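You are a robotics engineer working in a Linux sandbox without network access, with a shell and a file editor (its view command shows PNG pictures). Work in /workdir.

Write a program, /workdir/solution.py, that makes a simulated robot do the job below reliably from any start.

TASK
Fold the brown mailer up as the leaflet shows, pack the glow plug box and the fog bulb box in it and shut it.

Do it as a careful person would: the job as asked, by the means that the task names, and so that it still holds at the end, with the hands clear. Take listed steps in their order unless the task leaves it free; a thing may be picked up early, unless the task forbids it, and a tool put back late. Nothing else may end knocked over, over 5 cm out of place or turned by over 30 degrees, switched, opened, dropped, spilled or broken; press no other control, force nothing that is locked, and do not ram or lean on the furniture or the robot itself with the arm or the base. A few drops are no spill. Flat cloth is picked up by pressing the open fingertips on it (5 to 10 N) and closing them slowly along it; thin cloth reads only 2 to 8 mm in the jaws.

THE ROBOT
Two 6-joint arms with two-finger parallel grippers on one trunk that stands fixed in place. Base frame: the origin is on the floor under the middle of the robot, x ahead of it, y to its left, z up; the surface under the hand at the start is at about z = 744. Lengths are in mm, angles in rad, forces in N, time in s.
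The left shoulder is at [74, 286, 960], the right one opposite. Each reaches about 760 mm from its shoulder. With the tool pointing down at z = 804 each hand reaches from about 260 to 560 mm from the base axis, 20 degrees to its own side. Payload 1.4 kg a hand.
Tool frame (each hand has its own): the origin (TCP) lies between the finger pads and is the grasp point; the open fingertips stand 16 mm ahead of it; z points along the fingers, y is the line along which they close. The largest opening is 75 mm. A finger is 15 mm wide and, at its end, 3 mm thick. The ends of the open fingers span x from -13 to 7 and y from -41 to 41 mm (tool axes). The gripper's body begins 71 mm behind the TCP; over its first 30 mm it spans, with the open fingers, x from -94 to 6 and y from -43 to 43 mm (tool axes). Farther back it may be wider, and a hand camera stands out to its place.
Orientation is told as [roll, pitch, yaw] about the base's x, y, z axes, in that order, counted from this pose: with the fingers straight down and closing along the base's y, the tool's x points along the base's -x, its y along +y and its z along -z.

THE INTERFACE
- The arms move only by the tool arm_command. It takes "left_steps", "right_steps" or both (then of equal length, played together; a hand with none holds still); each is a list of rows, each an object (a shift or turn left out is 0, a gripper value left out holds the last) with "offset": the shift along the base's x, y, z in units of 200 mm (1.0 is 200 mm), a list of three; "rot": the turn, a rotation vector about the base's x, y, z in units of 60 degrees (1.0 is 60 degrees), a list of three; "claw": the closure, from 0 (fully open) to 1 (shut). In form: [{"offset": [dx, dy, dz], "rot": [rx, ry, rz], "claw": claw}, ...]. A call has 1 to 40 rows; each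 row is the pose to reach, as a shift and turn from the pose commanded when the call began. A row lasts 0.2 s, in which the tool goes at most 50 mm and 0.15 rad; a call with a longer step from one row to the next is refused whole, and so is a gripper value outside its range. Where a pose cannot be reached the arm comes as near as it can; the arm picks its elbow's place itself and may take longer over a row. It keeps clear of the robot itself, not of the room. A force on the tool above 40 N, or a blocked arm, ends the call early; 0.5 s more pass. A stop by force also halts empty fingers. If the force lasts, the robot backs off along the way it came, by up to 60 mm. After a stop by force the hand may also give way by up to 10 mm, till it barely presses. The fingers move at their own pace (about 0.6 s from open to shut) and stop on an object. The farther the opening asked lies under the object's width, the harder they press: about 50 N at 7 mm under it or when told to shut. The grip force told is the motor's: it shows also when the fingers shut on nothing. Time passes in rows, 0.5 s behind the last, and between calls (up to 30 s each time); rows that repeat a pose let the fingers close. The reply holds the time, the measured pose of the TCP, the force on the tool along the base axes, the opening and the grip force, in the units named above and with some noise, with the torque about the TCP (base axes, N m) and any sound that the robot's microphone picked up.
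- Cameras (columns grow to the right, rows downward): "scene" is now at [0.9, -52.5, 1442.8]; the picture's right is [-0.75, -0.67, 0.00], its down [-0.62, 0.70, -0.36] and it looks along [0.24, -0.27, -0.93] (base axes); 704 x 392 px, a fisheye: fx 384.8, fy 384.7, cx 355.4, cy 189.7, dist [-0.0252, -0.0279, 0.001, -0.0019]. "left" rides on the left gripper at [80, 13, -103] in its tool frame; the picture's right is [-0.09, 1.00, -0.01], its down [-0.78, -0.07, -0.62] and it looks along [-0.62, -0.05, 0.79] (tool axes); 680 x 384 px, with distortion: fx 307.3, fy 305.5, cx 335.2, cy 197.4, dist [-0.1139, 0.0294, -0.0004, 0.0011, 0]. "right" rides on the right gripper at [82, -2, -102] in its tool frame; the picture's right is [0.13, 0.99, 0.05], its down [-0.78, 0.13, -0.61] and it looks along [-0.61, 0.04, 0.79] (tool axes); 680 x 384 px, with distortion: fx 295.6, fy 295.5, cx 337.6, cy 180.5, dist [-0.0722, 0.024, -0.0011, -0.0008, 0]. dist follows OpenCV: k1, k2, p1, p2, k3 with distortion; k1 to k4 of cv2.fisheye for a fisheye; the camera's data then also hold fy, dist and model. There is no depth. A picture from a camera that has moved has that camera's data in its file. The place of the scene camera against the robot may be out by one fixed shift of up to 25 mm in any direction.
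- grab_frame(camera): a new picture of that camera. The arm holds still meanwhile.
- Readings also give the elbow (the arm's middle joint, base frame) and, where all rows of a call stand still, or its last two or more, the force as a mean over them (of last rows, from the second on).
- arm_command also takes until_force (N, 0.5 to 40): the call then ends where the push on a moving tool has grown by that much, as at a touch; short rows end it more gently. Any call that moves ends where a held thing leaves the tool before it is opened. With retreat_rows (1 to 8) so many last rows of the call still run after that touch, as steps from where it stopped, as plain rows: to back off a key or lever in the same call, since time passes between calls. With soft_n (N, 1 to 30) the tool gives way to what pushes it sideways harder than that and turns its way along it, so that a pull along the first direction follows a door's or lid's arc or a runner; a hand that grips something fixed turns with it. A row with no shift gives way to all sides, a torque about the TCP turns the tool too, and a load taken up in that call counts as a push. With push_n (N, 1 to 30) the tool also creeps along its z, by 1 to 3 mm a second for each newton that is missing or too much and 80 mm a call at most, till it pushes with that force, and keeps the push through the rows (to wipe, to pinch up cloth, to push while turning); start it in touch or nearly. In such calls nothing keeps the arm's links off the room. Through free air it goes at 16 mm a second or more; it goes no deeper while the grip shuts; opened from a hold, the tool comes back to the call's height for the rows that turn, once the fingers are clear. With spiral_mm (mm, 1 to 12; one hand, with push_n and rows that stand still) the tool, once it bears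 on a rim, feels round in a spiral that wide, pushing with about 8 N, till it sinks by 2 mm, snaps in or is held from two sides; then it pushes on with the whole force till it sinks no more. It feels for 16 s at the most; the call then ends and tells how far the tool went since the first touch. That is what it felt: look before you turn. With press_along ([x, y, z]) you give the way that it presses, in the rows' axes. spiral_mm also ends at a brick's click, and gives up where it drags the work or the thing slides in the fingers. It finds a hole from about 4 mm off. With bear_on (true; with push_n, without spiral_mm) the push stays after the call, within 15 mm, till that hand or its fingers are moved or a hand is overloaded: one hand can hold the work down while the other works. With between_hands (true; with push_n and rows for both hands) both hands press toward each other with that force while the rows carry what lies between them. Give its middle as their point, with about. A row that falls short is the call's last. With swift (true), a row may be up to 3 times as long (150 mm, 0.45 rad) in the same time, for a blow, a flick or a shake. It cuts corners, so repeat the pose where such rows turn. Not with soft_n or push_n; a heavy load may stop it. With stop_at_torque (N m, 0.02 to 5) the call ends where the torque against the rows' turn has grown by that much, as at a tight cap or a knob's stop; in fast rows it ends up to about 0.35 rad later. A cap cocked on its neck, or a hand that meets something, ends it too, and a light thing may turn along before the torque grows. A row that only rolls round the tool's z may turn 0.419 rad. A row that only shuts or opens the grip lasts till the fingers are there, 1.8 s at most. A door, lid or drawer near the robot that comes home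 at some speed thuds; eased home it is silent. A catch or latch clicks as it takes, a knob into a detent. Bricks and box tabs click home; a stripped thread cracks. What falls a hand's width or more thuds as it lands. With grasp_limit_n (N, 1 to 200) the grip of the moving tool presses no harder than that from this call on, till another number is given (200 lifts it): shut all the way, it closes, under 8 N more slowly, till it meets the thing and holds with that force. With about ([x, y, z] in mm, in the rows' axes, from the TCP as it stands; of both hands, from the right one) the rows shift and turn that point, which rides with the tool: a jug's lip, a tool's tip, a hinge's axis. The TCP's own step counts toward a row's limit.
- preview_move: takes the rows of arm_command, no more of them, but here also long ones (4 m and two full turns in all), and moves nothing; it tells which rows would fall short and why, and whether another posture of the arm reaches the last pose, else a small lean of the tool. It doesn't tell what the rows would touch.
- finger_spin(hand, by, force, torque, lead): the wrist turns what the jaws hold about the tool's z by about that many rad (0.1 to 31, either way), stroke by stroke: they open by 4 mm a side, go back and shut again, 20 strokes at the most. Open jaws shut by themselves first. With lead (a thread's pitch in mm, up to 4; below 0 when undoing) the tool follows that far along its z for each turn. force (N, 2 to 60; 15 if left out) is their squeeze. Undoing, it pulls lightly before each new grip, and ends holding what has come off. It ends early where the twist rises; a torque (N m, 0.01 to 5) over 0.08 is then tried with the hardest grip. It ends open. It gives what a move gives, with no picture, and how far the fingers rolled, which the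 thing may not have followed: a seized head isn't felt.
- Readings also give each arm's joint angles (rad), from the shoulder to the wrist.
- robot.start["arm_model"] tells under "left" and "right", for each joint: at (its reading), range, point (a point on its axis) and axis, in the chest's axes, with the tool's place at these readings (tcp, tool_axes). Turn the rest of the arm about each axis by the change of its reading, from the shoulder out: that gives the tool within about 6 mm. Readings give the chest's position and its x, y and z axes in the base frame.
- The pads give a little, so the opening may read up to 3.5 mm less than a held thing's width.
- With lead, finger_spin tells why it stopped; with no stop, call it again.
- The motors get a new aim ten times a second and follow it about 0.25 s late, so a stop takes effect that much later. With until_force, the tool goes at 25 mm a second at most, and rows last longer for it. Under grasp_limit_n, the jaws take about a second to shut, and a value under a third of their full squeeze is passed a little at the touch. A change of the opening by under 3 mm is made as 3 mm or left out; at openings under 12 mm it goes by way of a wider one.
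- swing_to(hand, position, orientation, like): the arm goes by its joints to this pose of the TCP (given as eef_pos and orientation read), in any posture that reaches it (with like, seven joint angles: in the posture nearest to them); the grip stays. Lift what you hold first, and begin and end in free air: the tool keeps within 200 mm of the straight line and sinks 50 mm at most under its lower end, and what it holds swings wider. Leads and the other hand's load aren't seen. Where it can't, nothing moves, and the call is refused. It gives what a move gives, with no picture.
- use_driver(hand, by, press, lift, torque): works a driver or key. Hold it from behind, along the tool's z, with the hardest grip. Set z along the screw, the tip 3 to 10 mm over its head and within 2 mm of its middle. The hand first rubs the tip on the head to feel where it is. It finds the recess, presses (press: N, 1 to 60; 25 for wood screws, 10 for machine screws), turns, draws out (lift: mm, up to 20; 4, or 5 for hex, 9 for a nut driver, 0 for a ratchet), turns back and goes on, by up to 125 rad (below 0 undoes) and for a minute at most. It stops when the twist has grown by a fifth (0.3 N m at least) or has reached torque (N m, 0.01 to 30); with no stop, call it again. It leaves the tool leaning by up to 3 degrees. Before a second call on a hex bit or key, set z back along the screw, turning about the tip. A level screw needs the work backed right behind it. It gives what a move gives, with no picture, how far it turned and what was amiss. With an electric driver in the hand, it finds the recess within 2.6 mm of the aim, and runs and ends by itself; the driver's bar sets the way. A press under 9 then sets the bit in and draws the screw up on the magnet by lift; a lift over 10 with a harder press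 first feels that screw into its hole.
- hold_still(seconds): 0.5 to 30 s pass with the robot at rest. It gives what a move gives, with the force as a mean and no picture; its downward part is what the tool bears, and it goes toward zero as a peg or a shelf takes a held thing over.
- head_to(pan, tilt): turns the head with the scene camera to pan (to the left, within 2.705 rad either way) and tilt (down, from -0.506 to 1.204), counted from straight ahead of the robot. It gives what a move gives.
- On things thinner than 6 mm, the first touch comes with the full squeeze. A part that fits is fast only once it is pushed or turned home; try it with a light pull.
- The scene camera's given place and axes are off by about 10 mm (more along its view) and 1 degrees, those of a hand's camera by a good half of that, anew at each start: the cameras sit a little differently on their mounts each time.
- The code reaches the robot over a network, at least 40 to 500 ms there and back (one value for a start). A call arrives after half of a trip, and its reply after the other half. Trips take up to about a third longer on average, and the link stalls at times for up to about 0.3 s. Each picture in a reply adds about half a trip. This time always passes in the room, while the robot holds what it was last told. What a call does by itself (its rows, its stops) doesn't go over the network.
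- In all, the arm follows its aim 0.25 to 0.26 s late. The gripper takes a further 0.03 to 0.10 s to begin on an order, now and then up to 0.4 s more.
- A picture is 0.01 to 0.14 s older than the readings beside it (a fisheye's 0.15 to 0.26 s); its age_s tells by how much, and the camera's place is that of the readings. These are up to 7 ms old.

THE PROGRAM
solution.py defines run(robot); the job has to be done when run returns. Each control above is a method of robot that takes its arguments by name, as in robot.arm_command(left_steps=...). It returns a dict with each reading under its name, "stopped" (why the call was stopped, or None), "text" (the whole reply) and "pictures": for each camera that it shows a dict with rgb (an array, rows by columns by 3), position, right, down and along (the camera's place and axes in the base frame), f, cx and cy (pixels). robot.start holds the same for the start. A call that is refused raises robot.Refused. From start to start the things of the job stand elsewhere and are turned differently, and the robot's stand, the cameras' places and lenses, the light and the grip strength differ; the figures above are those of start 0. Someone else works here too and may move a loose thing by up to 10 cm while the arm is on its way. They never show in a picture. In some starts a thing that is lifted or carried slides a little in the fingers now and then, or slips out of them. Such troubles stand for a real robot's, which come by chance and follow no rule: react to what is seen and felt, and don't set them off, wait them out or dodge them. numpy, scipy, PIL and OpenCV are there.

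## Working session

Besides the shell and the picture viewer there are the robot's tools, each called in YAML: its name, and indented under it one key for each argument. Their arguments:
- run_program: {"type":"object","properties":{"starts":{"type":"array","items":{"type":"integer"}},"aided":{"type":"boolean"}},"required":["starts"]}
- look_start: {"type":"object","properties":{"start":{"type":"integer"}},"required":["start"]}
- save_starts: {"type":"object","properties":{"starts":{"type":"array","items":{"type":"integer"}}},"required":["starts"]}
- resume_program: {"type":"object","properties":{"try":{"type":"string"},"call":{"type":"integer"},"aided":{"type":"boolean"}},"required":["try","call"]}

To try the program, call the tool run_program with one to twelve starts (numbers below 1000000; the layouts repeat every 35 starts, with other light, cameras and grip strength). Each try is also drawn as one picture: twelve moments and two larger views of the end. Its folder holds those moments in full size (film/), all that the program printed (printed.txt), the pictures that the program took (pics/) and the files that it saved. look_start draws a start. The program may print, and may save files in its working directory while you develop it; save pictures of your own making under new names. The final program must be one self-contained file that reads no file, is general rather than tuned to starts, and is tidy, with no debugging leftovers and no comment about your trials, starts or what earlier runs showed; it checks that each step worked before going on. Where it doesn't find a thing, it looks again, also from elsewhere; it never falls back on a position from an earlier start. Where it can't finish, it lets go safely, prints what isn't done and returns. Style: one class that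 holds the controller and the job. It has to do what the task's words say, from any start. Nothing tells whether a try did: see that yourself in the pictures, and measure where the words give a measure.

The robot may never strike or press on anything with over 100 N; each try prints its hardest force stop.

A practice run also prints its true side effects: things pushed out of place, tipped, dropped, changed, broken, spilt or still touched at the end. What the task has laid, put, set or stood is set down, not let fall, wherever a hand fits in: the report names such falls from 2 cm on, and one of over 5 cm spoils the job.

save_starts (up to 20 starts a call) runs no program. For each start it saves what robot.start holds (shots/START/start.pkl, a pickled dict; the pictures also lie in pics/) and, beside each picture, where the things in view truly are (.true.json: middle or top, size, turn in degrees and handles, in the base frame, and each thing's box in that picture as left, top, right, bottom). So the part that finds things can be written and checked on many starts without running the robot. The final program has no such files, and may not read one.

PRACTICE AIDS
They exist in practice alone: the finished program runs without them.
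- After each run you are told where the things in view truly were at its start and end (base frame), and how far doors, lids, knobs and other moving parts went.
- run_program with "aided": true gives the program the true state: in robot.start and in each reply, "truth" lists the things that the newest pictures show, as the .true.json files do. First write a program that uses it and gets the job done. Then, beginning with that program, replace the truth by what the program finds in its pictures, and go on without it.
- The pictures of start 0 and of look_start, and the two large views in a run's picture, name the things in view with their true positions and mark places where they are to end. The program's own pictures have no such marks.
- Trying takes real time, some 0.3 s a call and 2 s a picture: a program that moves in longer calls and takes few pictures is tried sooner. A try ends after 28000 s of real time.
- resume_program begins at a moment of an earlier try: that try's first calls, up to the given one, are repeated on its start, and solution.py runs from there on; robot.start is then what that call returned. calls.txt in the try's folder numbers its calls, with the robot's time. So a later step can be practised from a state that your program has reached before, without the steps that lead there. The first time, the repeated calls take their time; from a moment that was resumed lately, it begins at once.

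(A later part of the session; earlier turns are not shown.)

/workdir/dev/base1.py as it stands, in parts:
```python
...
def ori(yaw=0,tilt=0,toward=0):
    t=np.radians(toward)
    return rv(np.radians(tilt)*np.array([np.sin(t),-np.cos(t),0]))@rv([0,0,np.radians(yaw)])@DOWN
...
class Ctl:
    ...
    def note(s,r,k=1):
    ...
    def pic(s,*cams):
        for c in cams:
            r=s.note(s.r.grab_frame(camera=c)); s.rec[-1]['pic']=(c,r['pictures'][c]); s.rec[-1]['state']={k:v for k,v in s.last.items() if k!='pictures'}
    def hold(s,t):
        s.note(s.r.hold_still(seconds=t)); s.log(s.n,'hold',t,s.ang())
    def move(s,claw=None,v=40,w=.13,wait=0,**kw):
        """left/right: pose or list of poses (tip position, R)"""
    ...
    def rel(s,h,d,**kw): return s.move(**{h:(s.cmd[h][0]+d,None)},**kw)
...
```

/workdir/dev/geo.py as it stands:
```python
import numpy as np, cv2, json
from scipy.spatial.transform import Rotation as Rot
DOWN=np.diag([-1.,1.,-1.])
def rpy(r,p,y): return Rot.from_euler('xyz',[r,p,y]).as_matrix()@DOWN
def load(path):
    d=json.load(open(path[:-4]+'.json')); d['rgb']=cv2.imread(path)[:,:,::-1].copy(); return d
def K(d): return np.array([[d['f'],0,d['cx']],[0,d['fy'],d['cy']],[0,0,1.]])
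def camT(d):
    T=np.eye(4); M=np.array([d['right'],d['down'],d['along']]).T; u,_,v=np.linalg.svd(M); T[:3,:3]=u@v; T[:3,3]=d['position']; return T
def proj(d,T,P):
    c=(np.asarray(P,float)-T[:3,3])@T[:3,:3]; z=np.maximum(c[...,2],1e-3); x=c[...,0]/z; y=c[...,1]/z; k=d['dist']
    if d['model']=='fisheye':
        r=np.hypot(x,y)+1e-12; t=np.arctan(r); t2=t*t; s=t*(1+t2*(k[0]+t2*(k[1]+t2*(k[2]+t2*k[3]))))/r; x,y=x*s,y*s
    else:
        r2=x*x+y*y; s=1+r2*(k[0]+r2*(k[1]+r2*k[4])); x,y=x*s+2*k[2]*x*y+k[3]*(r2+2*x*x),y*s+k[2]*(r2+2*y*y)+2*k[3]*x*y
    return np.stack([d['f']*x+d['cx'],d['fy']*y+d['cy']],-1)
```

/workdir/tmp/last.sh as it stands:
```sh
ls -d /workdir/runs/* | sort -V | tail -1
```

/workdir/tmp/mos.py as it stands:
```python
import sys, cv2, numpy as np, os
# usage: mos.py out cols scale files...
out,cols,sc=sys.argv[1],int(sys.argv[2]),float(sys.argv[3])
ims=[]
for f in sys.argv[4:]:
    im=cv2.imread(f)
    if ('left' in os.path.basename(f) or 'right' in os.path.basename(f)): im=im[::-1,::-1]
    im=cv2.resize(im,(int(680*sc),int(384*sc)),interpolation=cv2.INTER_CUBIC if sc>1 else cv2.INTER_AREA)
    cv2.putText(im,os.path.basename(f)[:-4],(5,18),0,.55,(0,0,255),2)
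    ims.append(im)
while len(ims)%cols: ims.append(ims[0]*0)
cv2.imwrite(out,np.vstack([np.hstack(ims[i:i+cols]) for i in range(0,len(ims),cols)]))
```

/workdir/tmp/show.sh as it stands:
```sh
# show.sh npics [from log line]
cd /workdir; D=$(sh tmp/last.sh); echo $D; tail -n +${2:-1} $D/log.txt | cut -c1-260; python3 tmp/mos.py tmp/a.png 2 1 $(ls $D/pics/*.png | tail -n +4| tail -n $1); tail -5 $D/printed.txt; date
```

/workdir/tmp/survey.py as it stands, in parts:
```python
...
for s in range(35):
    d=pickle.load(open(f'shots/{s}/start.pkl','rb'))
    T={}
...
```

```bash
sh /workdir/tmp/show.sh 6 7
```

```text
/workdir/runs/011_start10
6 r [ 429.3 -253.4  752.2] e [-0.  -2.2  2. ] [-0.5  0.1  0.2] F [-0.7, -0.2, 0.8] w 75.0  M[429.0, -73.0, 749.0] -90/0 
7 r [ 429.3 -253.4  750.2] e [-0.4 -2.3  3.2] [-0.5  0.2  0.2] F [-0.5, -0.8, 3.4] w 75.0  M[429.0, -73.0, 749.0] -90/0 
8 r [ 429.3 -253.4  748.2] e [-0.5 -2.4  4.8] [-0.6  0.2  0.2] F [-0.1, -1.4, 8.0] w 75.0  M[429.0, -73.0, 749.0] -90/0 
10 r [ 429.3 -228.4  752.7] e [ -1.7 -15.3  -0.9] [-3.5  0.1  1.5] F [-2.6, -5.7, -0.1] w 75.0  M[429.0, -74.0, 749.0] -90/0 
11 r [ 429.3 -222.4  789. ] e [ -1.2 -16.   -4.7] [-3.8  0.1  1.4] F [-0.8, -4.4, -1.2] w 75.0  M[429.0, -74.0, 749.0] -90/0 riw=9 row=8 rwt=10
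12 r [ 429.3 -218.1  805.3] e [ -0.8 -17.   -7. ] [-5.   0.1  0.5] F [0.2, -4.2, 0.3] w 75.0  M[429.0, -74.0, 749.0] -90/0 riw=11 row=11 rwt=11
13 r [ 429.3 -214.8  819.3] e [ -0.6 -13.1  -5.8] [-4.3  0.1  0.1] F [1.6, -4.7, 1.5] w 75.0  M[429.0, -74.0, 749.0] -90/0 riw=14 row=8 rwt=26
14 r [ 429.3 -211.7  829.6] e [-0.2 -7.4 -3.1] [-2.7  0.2 -0.1] F [-0.1, -2.7, 1.6] w 75.0  M[429.0, -74.0, 749.0] -90/0 riw=14 row=7 rwt=41
15 r [ 429.3 -206.8  839. ] e [-0.2 -5.3 -2.8] [-2.  -0.   0.1] F [-1.8, -1.2, 0.1] w 75.0  M[429.0, -74.0, 749.0] -90/0 riw=14 row=8 rwt=51
16 r [ 429.3 -199.2  847.2] e [-0.  -4.7 -3.1] [-2.   0.1  0. ] F [-2.7, -0.2, 1.1] w 75.0  M[429.0, -74.0, 749.0] -90/0 riw=13 row=11 rwt=60
18 r [ 429.3 -274.6  840.6] e [3.6 2.6 2.2] [ 0.7 -0.7 -0.7] F [-3.3, 1.9, 0.3] w 75.0  M[429.0, -74.0, 749.0] -90/0 rwt=28
19 hold 3 M[429.0, -74.0, 749.0] -90/0 rwt=28
21 r [ 429.3 -281.8  785.2] e [ 0.4 -1.6 -1.3] [-1.2  0.1 -0.1] F [-2.4, 1.0, 1.3] w 75.0  M[429.0, -74.0, 749.0] -90/0 rwt=28
22 r [ 429.3 -201.8  785.2] e [-2.6 -2.9 -3.8] [-1.   0.5  0.3] F [1.5, -0.5, -1.8] w 75.0  M[429.0, -74.0, 749.0] -90/0 riw=1 row=2 rwt=29
23 r [ 429.3 -191.8  792.2] e [-1.6 -5.4 -6.6] [-1.7 -0.2  0.5] F [1.5, -4.2, -2.6] w 75.0  M[429.0, -74.0, 749.0] -90/0 riw=1 row=10 rwt=29
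24 r [ 429.3 -186.8  802.2] e [-1.  -6.7 -8.7] [-2.2 -0.3  0.5] F [1.8, -4.7, -3.1] w 75.0  M[429.0, -74.0, 749.0] -90/0 riw=1 row=20 rwt=29
25 r [ 429.3 -211.8  785.2] e [ 0.9 -1.6 -1.1] [-0.8 -0.1 -0.3] F [-2.0, 0.7, 1.5] w 75.0  M[429.0, -74.0, 749.0] -90/0 riw=1 row=15 rwt=29
26 hold 2 M[429.0, -74.0, 749.0] -90/0 riw=1 row=15 rwt=29
27 r [ 429.3 -186.8  797.2] e [-2.6 -2.9 -5.5] [-0.8  0.1  0.4] F [1.0, -2.5, -1.1] w 75.0  M[429.0, -74.0, 749.0] -90/0 riw=1 row=22 rwt=28
28 r [ 429.3 -169.2  810.2] e [-1.7 -5.1 -5.8] [-1.2  0.1  0.6] F [1.4, -3.0, -1.9] w 75.0  M[429.0, -74.0, 749.0] -90/0 riw=1 row=46 rwt=28
29 r [ 429.3 -211.8  785.2] e [ 0.7 -0.9 -1.5] [-0.9 -0.2 -0.2] F [-2.5, 1.5, 0.7] w 75.0  M[429.0, -74.0, 749.0] -90/0 riw=1 row=21 rwt=28
30 hold 2 M[429.0, -74.0, 749.0] -90/0 riw=1 row=21 rwt=28
31 r [ 429.3 -186.8  797.2] e [-2.2 -2.  -4.4] [-0.7  0.1  0.4] F [2.5, -2.0, -1.0] w 75.0  M[429.0, -74.0, 749.0] -90/0 riw=1 row=23 rwt=28
32 r [ 429.3 -151.8  813. ] e [-1.4 -4.9 -5.2] [-0.9  0.1  0.3] F [1.6, -3.8, -0.8] w 75.0  M[429.0, -74.0, 749.0] -90/0 riw=1 row=71 rwt=28
33 r [ 429.3 -211.8  785.2] e [ 1.4 -1.9 -1.3] [-1.  -0.3 -0.3] F [-2.1, 1.8, 1.7] w 75.0  M[429.0, -74.0, 749.0] -90/0 riw=1 row=35 rwt=28
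34 hold 2 M[429.0, -74.0, 749.0] -90/0 riw=1 row=35 rwt=28
35 r [ 429.3 -186.8  797.2] e [-2.4 -2.1 -3.2] [-0.7  0.3  0.4] F [2.1, -1.1, -0.8] w 75.0  M[429.0, -74.0, 749.0] -90/0 riw=1 row=35 rwt=28
37 r [ 429.3 -136.8  813. ] e [-1.6 -3.1 -3.6] [-0.6  0.2  0.3] F [2.6, -3.1, -0.6] w 75.0  M[429.0, -74.0, 749.0] -90/0 riw=1 row=99 rwt=28
38 r [ 429.3 -211.8  785.2] e [ 1.2 -1.2 -1.6] [-0.8 -0.2 -0.2] F [-1.7, 0.7, 0.3] w 75.0  M[429.0, -74.0, 749.0] -90/0 riw=1 row=43 rwt=27
39 hold 2 M[429.0, -74.0, 749.0] -90/0 riw=1 row=43 rwt=27
40 r [ 429.3 -186.8  797.2] e [-2.6 -2.5 -4.2] [-0.6  0.2  0.4] F [2.4, -0.1, -1.2] w 75.0  M[429.0, -74.0, 749.0] -90/0 riw=1 row=43 rwt=27
41 r [ 429.3 -119.6  805.6] e [-3.6 -9.8 -7.8] [-2.4 -0.1  0.9] F [-0.2, -4.4, -1.8] w 75.0  M[429.0, -74.0, 749.0] -90/0 riw=-6 row=116 rwt=4
42 r [ 429.3 -211.8  785.2] e [ 1.5 -1.9 -1. ] [-1.  -0.3 -0.1] F [0.0, -0.5, 1.4] w 75.0  M[429.0, -74.0, 749.0] -90/0 riw=-1 row=50 rwt=16
43 hold 2 M[429.0, -74.0, 749.0] -90/0 riw=-1 row=50 rwt=16
44 r [ 429.3 -186.8  797.2] e [-2.1 -2.2 -3.4] [-0.7  0.1  0.4] F [3.0, -0.6, -2.3] w 75.0  M[429.0, -74.0, 749.0] -90/0 riw=-1 row=50 rwt=16
45 r [ 429.3 -104.6  790. ] e [ -4.6 -20.2 -10.5] [-4.9 -0.   1.1] F [-1.5, -10.4, 3.9] w 75.0  M[429.0, -74.0, 749.0] -90/0 riw=-8 row=139 rwt=-28
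46 r [ 429.3 -211.8  785.2] e [ 1.  -1.1 -1.1] [-1.  -0.1 -0.2] F [-3.2, 2.4, 0.5] w 75.0  M[429.0, -74.0, 749.0] -90/0 riw=-1 row=61 rwt=-4
47 hold 2 M[429.0, -74.0, 749.0] -90/0 riw=-1 row=61 rwt=-4
48 r [ 429.3 -186.8  797.2] e [-2.7 -2.3 -3.7] [-0.6  0.2  0.3] F [2.2, -1.6, -0.6] w 75.0  M[429.0, -74.0, 749.0] -90/0 riw=-1 row=61 rwt=-4
50 r [ 429.3 -211.8  785.2] e [ 0.8 -0.3  0.5] [-0.2 -0.2 -0.3] F [-2.0, 1.0, 1.2] w 75.0  M[429.0, -74.0, 749.0] -90/0 riw=-1 row=61 rwt=-4
51 hold 10 M[429.0, -74.0, 749.0] -90/0 riw=-1 row=61 rwt=-4
52 hold 30 M[429.0, -75.0, 749.0] -90/0 riw=-1 row=61 rwt=-4
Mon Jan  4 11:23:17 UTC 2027
```

View /workdir/tmp/a.png

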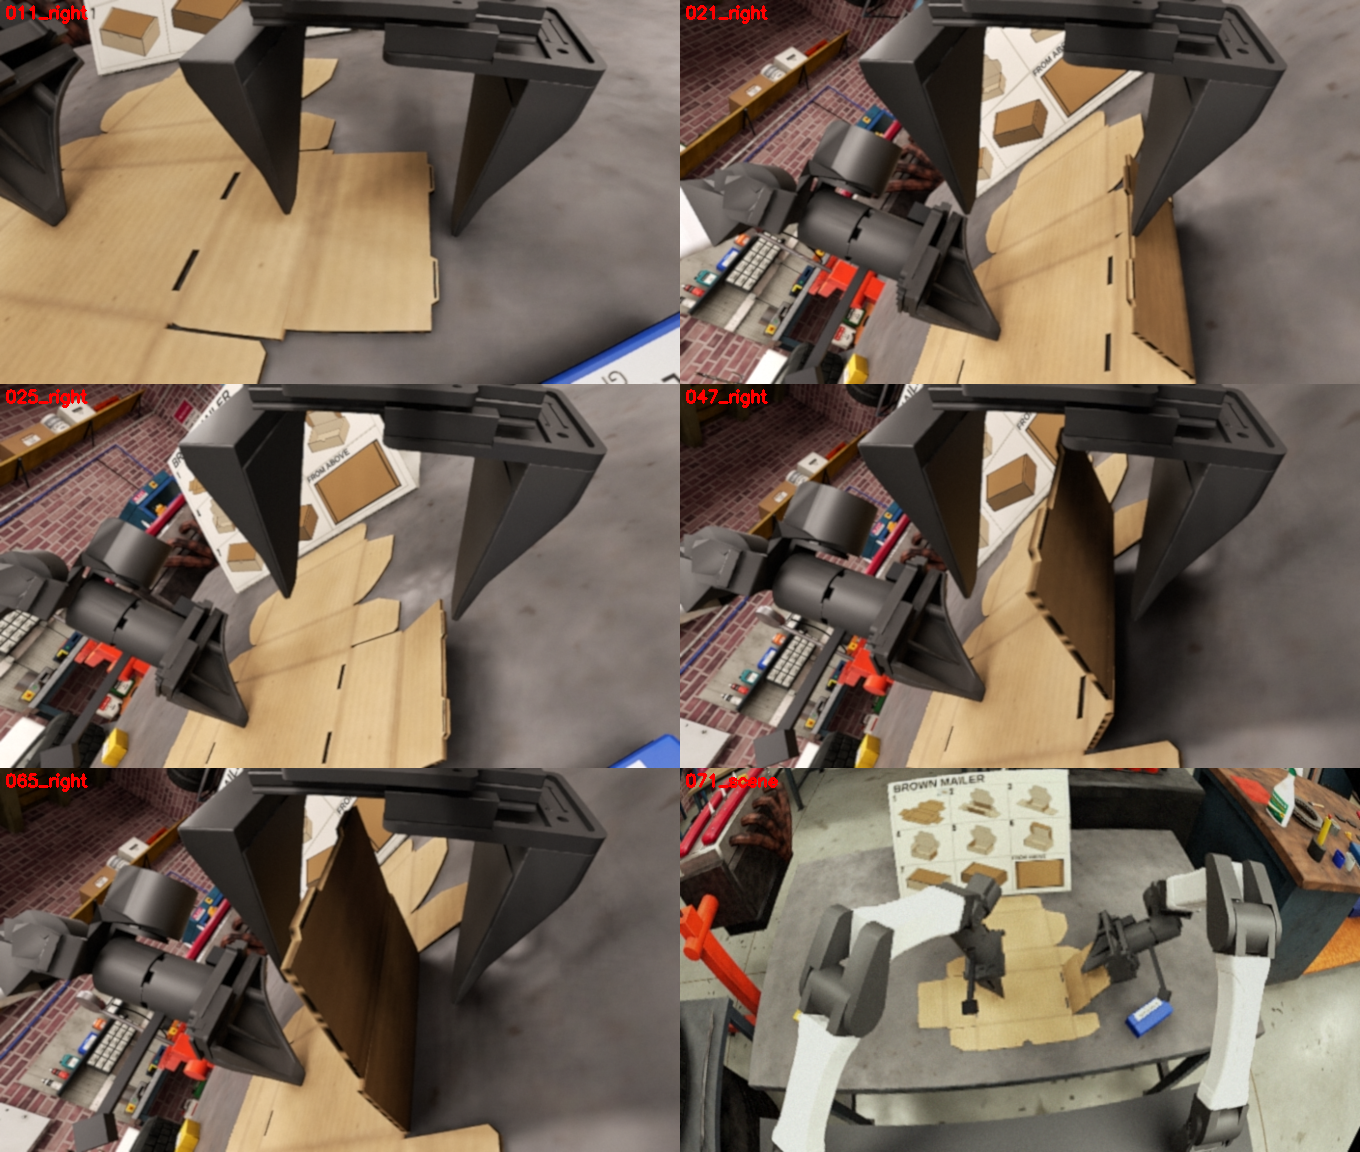

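```bash
cd /workdir
cat dev/base1.py > solution.py; cat >> solution.py <<'E'
def main(c):
    M=np.array([429.3,-75,747.7])
    c.move(right=(M+[0,-240,40],None),v=15)
    R=ori(0,45,90)
    c.move(right=(M+[0,-170,20],R),claw=1,v=15,wait=3)
    def arc(t,r=44):
        R=ori(0,np.interp(t,[50,140],[60,25]),90)
        t=np.radians(t); return (M+[0,-98-r*np.cos(t)-3*np.sin(t),1.5+r*np.sin(t)-3*np.cos(t)],R)
    c.move(right=arc(40))
    c.pic('left')
    def cyc(T,hold=0,r=44):
        c.move(right=[arc(t,r) for t in np.linspace(50,T,12)],wait=2)
        if hold: c.hold(hold)
        c.move(right=[arc(t,r) for t in np.linspace(T,40,20)],wait=1)
    cyc(90); cyc(90,30); cyc(120); cyc(140); cyc(140); cyc(140,30); cyc(160); cyc(175); cyc(195); cyc(195,30); c.pic('left')
    c.move(right=[arc(t) for t in np.linspace(50,175,12)],wait=2)
    c.move(right=[arc(168,30),arc(160,15)],v=4,wait=2); c.rel('right',[0,0,-14],v=3,wait=3); c.pic('left')
    c.move(right=[arc(t,30) for t in np.linspace(150,40,20)],wait=1)
    cyc(95);cyc(105);cyc(120)
    c.hold(30); c.pic('left')
E
```

```text
(no output)
```

resume_program:
  try: "011_start10"
  call: 52
  aided: true

```text
start 10: the program ran to its end; ended at 396 s after 41 calls; force stops 2, the hardest at 54 N; side effects: the hand isn't clear of pk mailer; picture: runs/012_start10/film.png
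truly, at the start (base frame, mm): brown mailer middle [429.0, -73.0, 749.0], turned -90.0 degrees; glow plug box middle [341.0, -331.0, 760.0], turned 115.0 degrees; brown mailer inside top [433.0, -73.0, 751.0], turned -90.0 degrees; fog bulb box middle [407.0, 386.0, 761.0], turned -118.0 degrees; brown mailer right front ear middle [348.0, -193.0, 749.0], turned to -0.0 degrees (shut 90.0, open 0.0); brown mailer left front ear middle [347.0, 46.0, 749.0], turned to -0.0 degrees (shut 90.0, open 0.0); brown mailer right outer wall middle [430.0, -198.0, 749.0], turned to -0.0 degrees (shut 90.0, open 0.0); brown mailer right wall top middle [430.0, -228.0, 749.0], turned to 0.0 degrees (shut 90.0, open 0.0); brown mailer right inner wall middle [430.0, -258.0, 749.0], turned to 0.0 degrees (shut 90.0, open 0.0); brown mailer left inner wall middle [429.0, 111.0, 749.0], turned to 0.0 degrees (shut 90.0, open 0.0); brown mailer left wall top middle [429.0, 81.0, 749.0], turned to 0.0 degrees (shut 90.0, open 0.0); brown mailer left outer wall middle [429.0, 52.0, 749.0], turned to -0.0 degrees (shut 90.0, open 0.0); brown mailer front wall middle [347.0, -74.0, 749.0], turned to 0.0 degrees (shut 90.0, open 0.0); brown mailer right back ear middle [511.0, -193.0, 749.0], turned to 0.0 degrees (shut 90.0, open 0.0); brown mailer left back ear middle [511.0, 46.0, 749.0], turned to 0.0 degrees (shut 90.0, open 0.0); brown mailer back wall middle [512.0, -73.0, 749.0], turned to -0.0 degrees (shut 90.0, open 0.0)
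truly, at the end (base frame, mm): brown mailer middle [433.0, -27.0, 749.0], turned -95.0 degrees; glow plug box middle [341.0, -331.0, 760.0], turned 115.0 degrees; brown mailer inside top [437.0, -27.0, 751.0], turned -95.0 degrees; fog bulb box middle [407.0, 386.0, 761.0], turned -118.0 degrees; brown mailer front wall middle [351.0, -20.0, 749.0], turned to 0.0 degrees (shut 90.0, open 0.0); brown mailer back wall middle [516.0, -34.0, 749.0], turned to -0.0 degrees (shut 90.0, open 0.0); brown mailer right outer wall middle [424.0, -128.0, 776.0], turned to 84.0 degrees (shut 90.0, open 0.0); brown mailer right wall top middle [424.0, -132.0, 805.0], turned to -15.9 degrees (shut 90.0, open 0.0); brown mailer right inner wall middle [423.0, -142.0, 833.0], turned to 0.7 degrees (shut 90.0, open 0.0); brown mailer right back ear middle [504.0, -153.0, 749.0], turned to 0.1 degrees (shut 90.0, open 0.0); brown mailer right front ear middle [341.0, -139.0, 749.0], turned to 0.1 degrees (shut 90.0, open 0.0); brown mailer left outer wall middle [444.0, 97.0, 749.0], turned to 0.0 degrees (shut 90.0, open 0.0); brown mailer left front ear middle [362.0, 99.0, 749.0], turned to 0.0 degrees (shut 90.0, open 0.0); brown mailer left back ear middle [525.0, 85.0, 749.0], turned to 0.1 degrees (shut 90.0, open 0.0); brown mailer left wall top middle [446.0, 127.0, 749.0], turned to 0.0 degrees (shut 90.0, open 0.0); brown mailer lid middle [597.0, -41.0, 749.0], turned to 0.0 degrees (shut 90.0, open 0.0)
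truly, parts that move: brown mailer right front ear turns from 90 (shut) to 0 (open) degrees: -0 at the start, -0 to 0.1 on the way, 0.1 at the end; brown mailer left front ear turns from 90 (shut) to 0 (open) degrees: -0 at the start, -0 to -0 on the way, 0 at the end; brown mailer right outer wall turns from 90 (shut) to 0 (open) degrees: -0 at the start, -0 to 142.9 on the way, 84 at the end; brown mailer right wall top turns from 90 (shut) to 0 (open) degrees: 0 at the start, -50.8 to 59.6 on the way, -15.9 at the end; brown mailer right inner wall turns from 90 (shut) to 0 (open) degrees: 0 at the start, -13 to 14.5 on the way, 0.7 at the end; brown mailer left inner wall turns from 90 (shut) to 0 (open) degrees: 0 at the start, 0 to 0 on the way, -0 at the end; brown mailer left wall top turns from 90 (shut) to 0 (open) degrees: 0 at the start, 0 to 0 on the way, 0 at the end; brown mailer left outer wall turns from 90 (shut) to 0 (open) degrees: -0 at the start, -0 to 0.1 on the way, 0 at the end
```

```bash
sh /workdir/tmp/show.sh 4 1
```

```text
/workdir/runs/012_start10
1 r [ 429.3 -315.   787.7] e [3.5 0.7 1.4] [ 0.3 -0.6 -0.6] F [-2.6, 0.0, 0.3] w 75.0  M[429.0, -75.0, 749.0] -90/0 riw=-1 row=56 rwt=-4
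2 r [ 429.3 -245.   767.7] e [-2.5  1.4 -0.6] [0.8 0.3 0.4] F [3.1, -1.0, -1.4] w 0.0  M[429.0, -75.0, 749.0] -90/0 riw=-1 row=56 rwt=-4
3 r [ 429.3 -208.6  775.2] e [-0.3 -3.8 -3.3] [-1.5  0.3  0.5] F [-2.0, 1.5, 0.4] w 0.0  M[429.0, -75.0, 749.0] -90/0 riw=-1 row=56 rwt=-4
5 r [ 429.3 -176.   793.2] e [-2.8  0.7 -0.9] [0.5 0.5 0.5] F [2.4, -0.8, -0.6] w 0.0  M[429.0, -75.0, 749.0] -90/0 riw=-1 row=88 rwt=-4
6 r [ 429.3 -208.6  775.2] e [-0.3 -1.7 -1.2] [-0.4 -0.   0.2] F [-2.4, 1.7, 1.7] w 0.0  M[429.0, -75.0, 749.0] -90/0 riw=-1 row=74 rwt=-4
7 r [ 429.3 -176.   793.2] e [-2.8  0.7 -0.6] [0.6 0.4 0.5] F [1.9, -1.1, -0.7] w 0.0  M[429.0, -75.0, 749.0] -90/0 riw=-1 row=88 rwt=-4
8 hold 30 M[429.0, -75.0, 749.0] -90/0 riw=-1 row=88 rwt=-4
9 r [ 429.3 -208.6  775.2] e [-0.  -1.1 -0.8] [-0.6  0.3  0.3] F [-1.9, 2.2, 1.6] w 0.0  M[429.0, -75.0, 749.0] -90/0 riw=-1 row=74 rwt=-4
10 r [ 429.3 -153.6  788.8] e [-4.4 -0.3 -0.6] [0.8 1.1 0.5] F [1.8, -1.0, -0.5] w 0.0  M[429.0, -75.0, 749.0] -90/0 riw=-1 row=118 rwt=-4
11 r [ 429.3 -208.6  775.2] e [ 0.1 -1.1 -1.2] [-0.7  0.2  0.4] F [-1.8, 1.2, 0.8] w 0.0  M[429.0, -75.0, 749.0] -90/0 riw=-1 row=74 rwt=-4
12 r [ 429.3 -141.2  779.8] e [-3.9  0.5  0.1] [0.7 0.9 0.6] F [-2.7, -1.0, 0.3] w 0.0  M[429.0, -75.0, 749.0] -90/0 riw=-1 row=137 rwt=-4
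13 r [ 429.3 -208.6  775.2] e [-0.3 -0.8 -0.8] [-0.7  0.1  0.4] F [-2.0, 0.7, 1.0] w 0.0  M[429.0, -75.0, 749.0] -90/0 riw=-1 row=76 rwt=-3
14 r [ 429.3 -141.2  779.8] e [-4.   1.8  0.4] [0.9 0.8 0.6] F [-0.7, -0.2, 0.5] w 0.0  M[429.0, -75.0, 749.0] -90/0 riw=-1 row=138 rwt=-3
15 r [ 429.3 -208.6  775.2] e [-0.7 -0.8 -0.8] [-0.8  0.4  0.3] F [-2.0, 2.1, 1.8] w 0.0  M[429.0, -75.0, 749.0] -90/0 riw=-1 row=78 rwt=-3
16 r [ 429.3 -141.2  779.8] e [-2.6  0.9  1.5] [1.1 0.6 0.6] F [-3.3, -0.9, 1.7] w 0.0  M[429.0, -75.0, 749.0] -90/0 riw=-1 row=137 rwt=-3
17 hold 30 M[429.0, -76.0, 749.0] -90/0 riw=-1 row=137 rwt=-3
18 r [ 429.3 -208.6  775.2] e [ 0.1 -1.2 -1.2] [-0.6  0.2  0.3] F [-2.0, 1.3, 0.3] w 0.0  M[429.0, -76.0, 749.0] -90/0 riw=-1 row=80 rwt=-3
19 r [ 429.3 -132.7  767.1] e [-5.3 -2.9  9.1] [0.9 1.5 0.3] F [-1.8, -9.5, 16.7] w 0.0  M[429.0, -76.0, 749.0] -90/0 riw=-1 row=142 rwt=-3
20 r [ 429.3 -208.6  775.2] e [-0.9 -0.9 -1.5] [-0.7  0.1  0.1] F [-2.9, 0.9, 1.7] w 0.0  M[429.0, -76.0, 749.0] -90/0 riw=-1 row=82 rwt=-3
21 r [ 429.3 -129.4  756. ] e [-7.7 -4.7 16.2] [1.2 2.4 0.4] F [0.6, -16.9, 30.8] w 0.0  M[429.0, -76.0, 749.0] -90/0 riw=-1 row=143 rwt=-3
22 r [ 429.3 -208.6  775.2] e [-0.3 -0.5 -1.7] [-0.7  0.1  0.3] F [-2.5, 0.6, 0.6] w 0.0  M[429.0, -76.0, 749.0] -90/0 riw=-1 row=84 rwt=-3
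   !! ['stops so far: 1, the hardest at 54 N', 'stopped in row 13 (right hand): the force on the tool passed its limit at 54 N (the readings are from after the stop); the commanded pose is now the measured one']
23 r [ 423.5 -133.8  777.6] e [0. 0. 0.] [0. 0. 0.] F [1.2, -7.0, 13.8] w 0.0 stopped in row 13 (right hand): the force on the tool passed its limit at 54 N (the readings are from after the stop); the commanded pose is now the measured one M[429.0, -75.0, 749.
   !! ['stops so far: 2, the hardest at 54 N', 'stopped in row 3 (right hand): the force on the tool passed its limit at 52 N (the readings are from after the stop); the commanded pose is now the measured one']
24 r [ 421.8 -131.   778.7] e [0. 0. 0.] [0. 0. 0.] F [1.9, -2.0, 7.8] w 0.2 stopped in row 3 (right hand): the force on the tool passed its limit at 52 N (the readings are from after the stop); the commanded pose is now the measured one M[427.0, -70.0, 749.0]
   !! ['stops so far: 2, the hardest at 54 N']
25 r [ 429.3 -129.7  740.7] e [-6.1 -1.8  4. ] [-0.   1.7  0.4] F [0.4, -6.6, 16.2] w 0.0  M[433.0, -29.0, 749.0] -95/0 riw=-1 row=87
   !! ['stops so far: 2, the hardest at 54 N']
26 hold 30 M[433.0, -29.0, 749.0] -95/0 riw=-1 row=87
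   !! ['stops so far: 2, the hardest at 54 N']
27 r [ 429.3 -208.6  775.2] e [-1.6 -3.3 -7.4] [-1.9  0.2  0.4] F [-2.4, 1.3, 1.7] w 0.0  M[433.0, -27.0, 749.0] -95/0 riw=-1 row=84
   !! ['stops so far: 2, the hardest at 54 N']
29 r [ 429.3 -129.4  756. ] e [-5.7  1.2 -1.4] [0.7 0.9 1. ] F [-2.7, -1.4, 4.8] w 0.0  M[433.0, -27.0, 750.0] -95/0 riw=-13 row=121 rwt=-51
   !! ['stops so far: 2, the hardest at 54 N']
30 r [ 429.3 -159.9  757.1] e [-0.9 -0.2 -7. ] [-0.6  0.3 -0.1] F [1.9, -0.4, -0.4] w 0.0  M[433.0, -27.0, 749.0] -95/0 riw=1 row=84 rwt=-18
   !! ['stops so far: 2, the hardest at 54 N']
31 r [ 429.3 -159.9  743.1] e [-4.7  1.   1.6] [ 0.4  1.2 -0.2] F [-2.6, -4.1, 13.0] w 0.0  M[433.0, -27.0, 749.0] -95/0 riw=1 row=84 rwt=-18
   !! ['stops so far: 2, the hardest at 54 N']
33 r [ 429.3 -197.9  766.2] e [-1.7 -2.7 -7.6] [-1.7 -0.1  0.5] F [-2.5, 1.1, 1.6] w 0.0  M[433.0, -27.0, 749.0] -95/0 riw=1 row=84 rwt=-16
   !! ['stops so far: 2, the hardest at 54 N']
34 r [ 429.3 -172.2  793.3] e [-4.6 -1.5 -7.1] [-0.3  0.5  0.8] F [2.5, -0.5, -0.9] w 0.0  M[433.0, -27.0, 749.0] -95/0 riw=1 row=84 rwt=-16
   !! ['stops so far: 2, the hardest at 54 N']
35 r [ 429.3 -208.6  775.2] e [-1.9 -2.2 -7.3] [-1.8 -0.   0.6] F [-2.8, 1.4, 1.4] w 0.0  M[433.0, -27.0, 749.0] -95/0 riw=1 row=84 rwt=-16
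   !! ['stops so far: 2, the hardest at 54 N']
36 r [ 429.3 -164.5  792.5] e [-4.5 -0.9 -7.2] [-0.4  0.6  0.5] F [2.6, -0.5, -0.8] w 0.0  M[433.0, -27.0, 749.0] -95/0 riw=1 row=84 rwt=-16
   !! ['stops so far: 2, the hardest at 54 N']
37 r [ 429.3 -208.6  775.2] e [-1.7 -3.2 -7.5] [-1.8 -0.1  0.3] F [-2.7, 1.3, 0.4] w 0.0  M[433.0, -27.0, 749.0] -95/0 riw=1 row=84 rwt=-16
   !! ['stops so far: 2, the hardest at 54 N']
38 r [ 429.3 -153.6  788.8] e [-3.6 -1.  -6.5] [-0.5  0.5  0.5] F [-0.8, 0.1, -0.8] w 0.0  M[433.0, -27.0, 749.0] -95/0 riw=1 row=84 rwt=-16
   !! ['stops so far: 2, the hardest at 54 N']
39 r [ 429.3 -208.6  775.2] e [-1.8 -3.4 -7.3] [-1.9 -0.   0.2] F [-2.7, 0.8, 0.0] w 0.0  M[433.0, -27.0, 749.0] -95/0 riw=1 row=84 rwt=-16
   !! ['stops so far: 2, the hardest at 54 N']
40 hold 30 M[433.0, -27.0, 749.0] -95/0 riw=1 row=84 rwt=-16
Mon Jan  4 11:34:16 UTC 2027
```

```bash
cd /workdir
cat > tmp/top.py <<'E'
import sys; sys.path.insert(0,'dev')
from geo import *
import pickle
ims=[]
for s in range(35):
    d=pickle.load(open(f'shots/{s}/start.pkl','rb')); p=d['pictures']['scene']
    m=[t for t in json.load(open(f'shots/{s}/pics/000_scene.true.json'))['things'] if t['name']=='brown mailer'][0]
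    xs=1000-np.arange(190)*5.; ys=780-np.arange(312)*5.
    G=np.stack(np.broadcast_arrays(xs[:,None],ys[None],m['centre'][2]),-1)
    im=cv2.remap(cv2.GaussianBlur(p['rgb'][:,:,::-1],(0,0),.8),proj(p,camT(p),G).astype(np.float32),None,cv2.INTER_LINEAR)
    for x in range(200,801,100): cv2.line(im,(152,(1000-x)//5),(160,(1000-x)//5),(0,0,255))
    cv2.putText(im,str(s),(5,20),0,.7,(0,255,255),2); ims.append(im)
cv2.imwrite('tmp/a.png',np.vstack([np.hstack(ims[i:i+5]) for i in range(0,35,5)]))
E
python3 tmp/top.py
```

```text
(no output)
```

View /workdir/tmp/a.png

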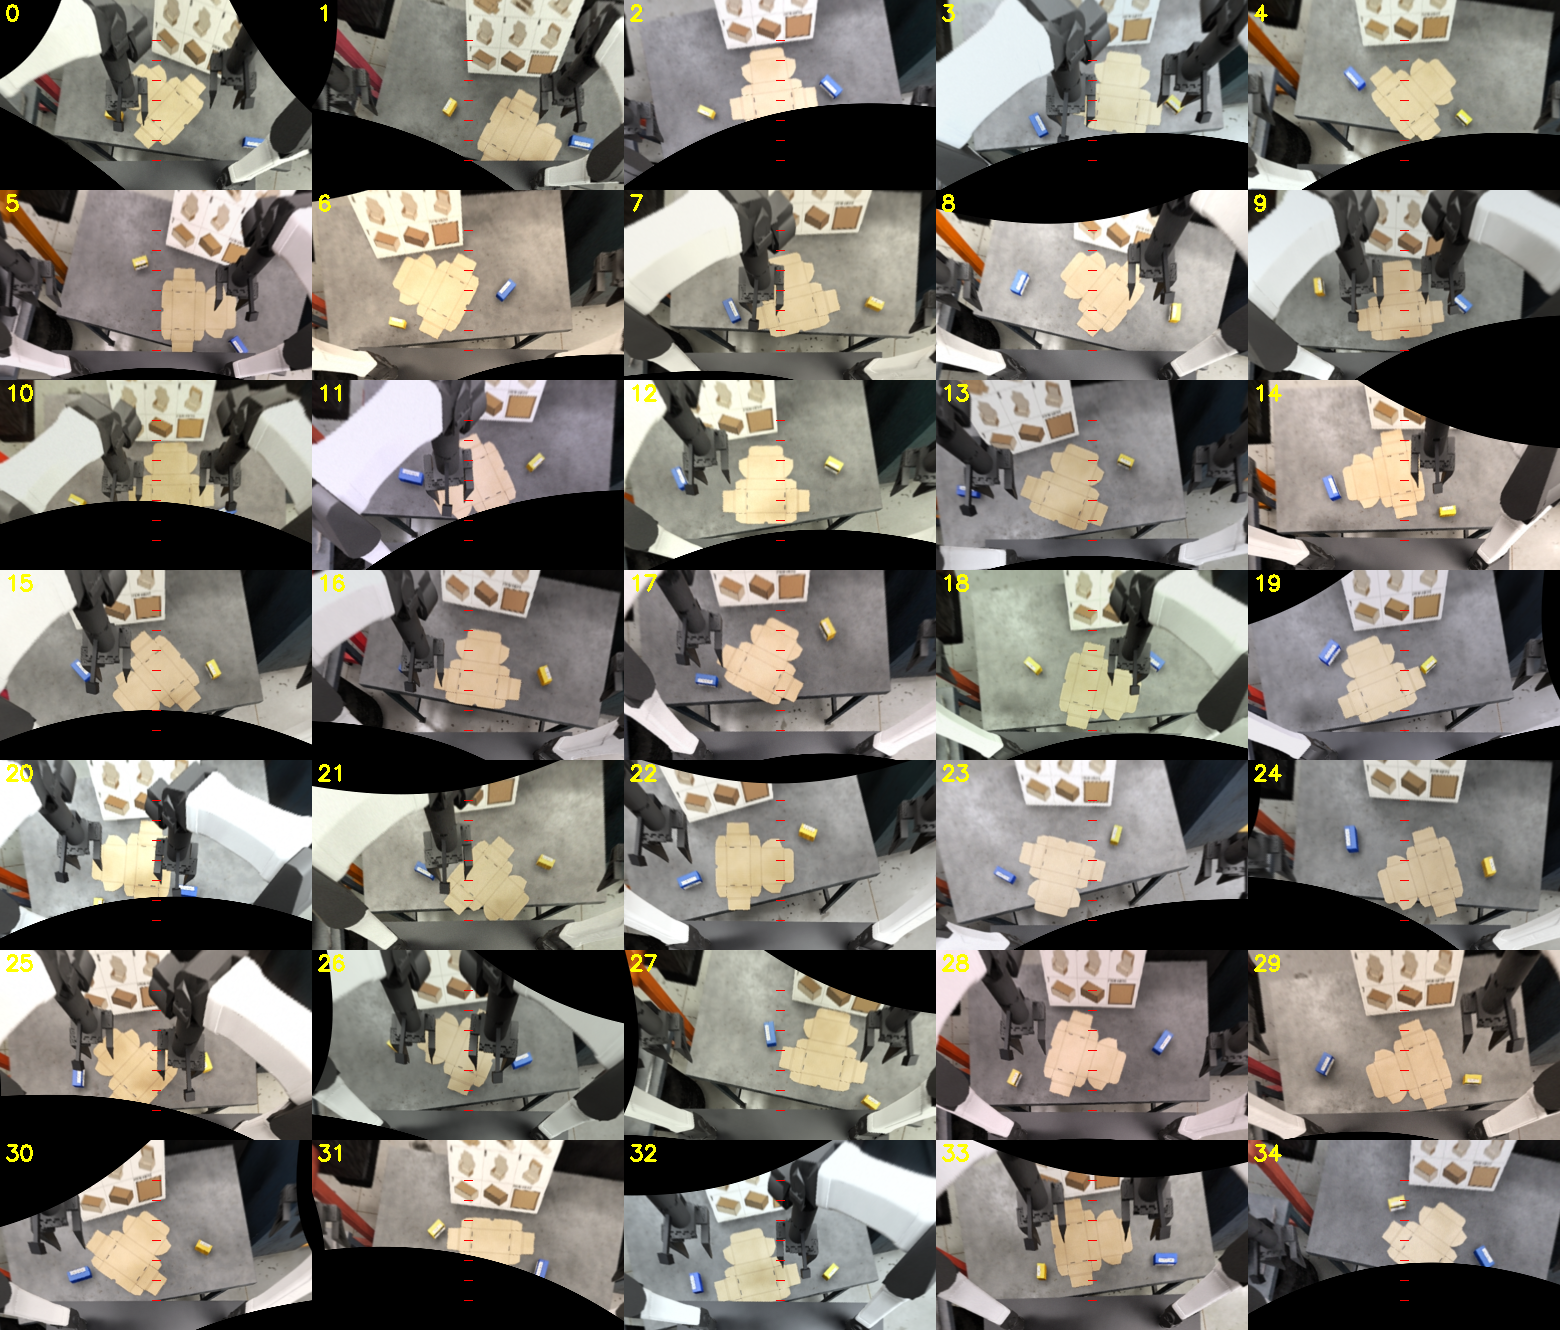

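```bash
cd /workdir
cat dev/base1.py > solution.py; cat >> solution.py <<'E'
def main(c):
    c.move(left=([300,330,930],ori()),right=([300,-330,930],ori()),claw=0)
    c.note(c.r.head_to(pan=0,tilt=1.05)); c.pic('scene','left','right')
    P=[([330,120,860],0,0,0),([420,150,850],0,0,0),([400,140,800],-80,0,0),([330,160,820],-45,0,0),([330,130,800],0,25,0),([480,130,810],0,20,-60),
       ([400,200,790],0,10,-90),([400,160,790],0,50,-90),([520,150,830],-80,25,-45),([280,130,800],30,0,0),([450,160,850],-120,10,-90),([400,220,820],-90,20,-90),([330,120,860],0,0,0)]
    for i,(p,y,t,d) in enumerate(P):
        c.move(left=(p,ori(y,t,d)),right=(np.array(p)*[1,-1,1],ori(-y,t,-d)),claw=1 if i>1 else 0,wait=2); c.pic('left','right')
    if abs(c.T['M']['centre'][0]-429)<2:
        c.move(left=([380,170,800],ori(-90,55,-90)),right=([380,-150,800],ori(0,0,0)),claw={'left':0,'right':1})
        for y,cl,x in[(0,1,350),(90,1,380),(90,0,380),(-50,0,380)]:
            c.move(left=([380,130,900],ori(-90,55,-90)),right=([x,-60,800],ori(y,0,0)),claw={'left':0,'right':cl},wait=4); c.pic('left')
        c.pic('scene')
E
```

```text
(no output)
```

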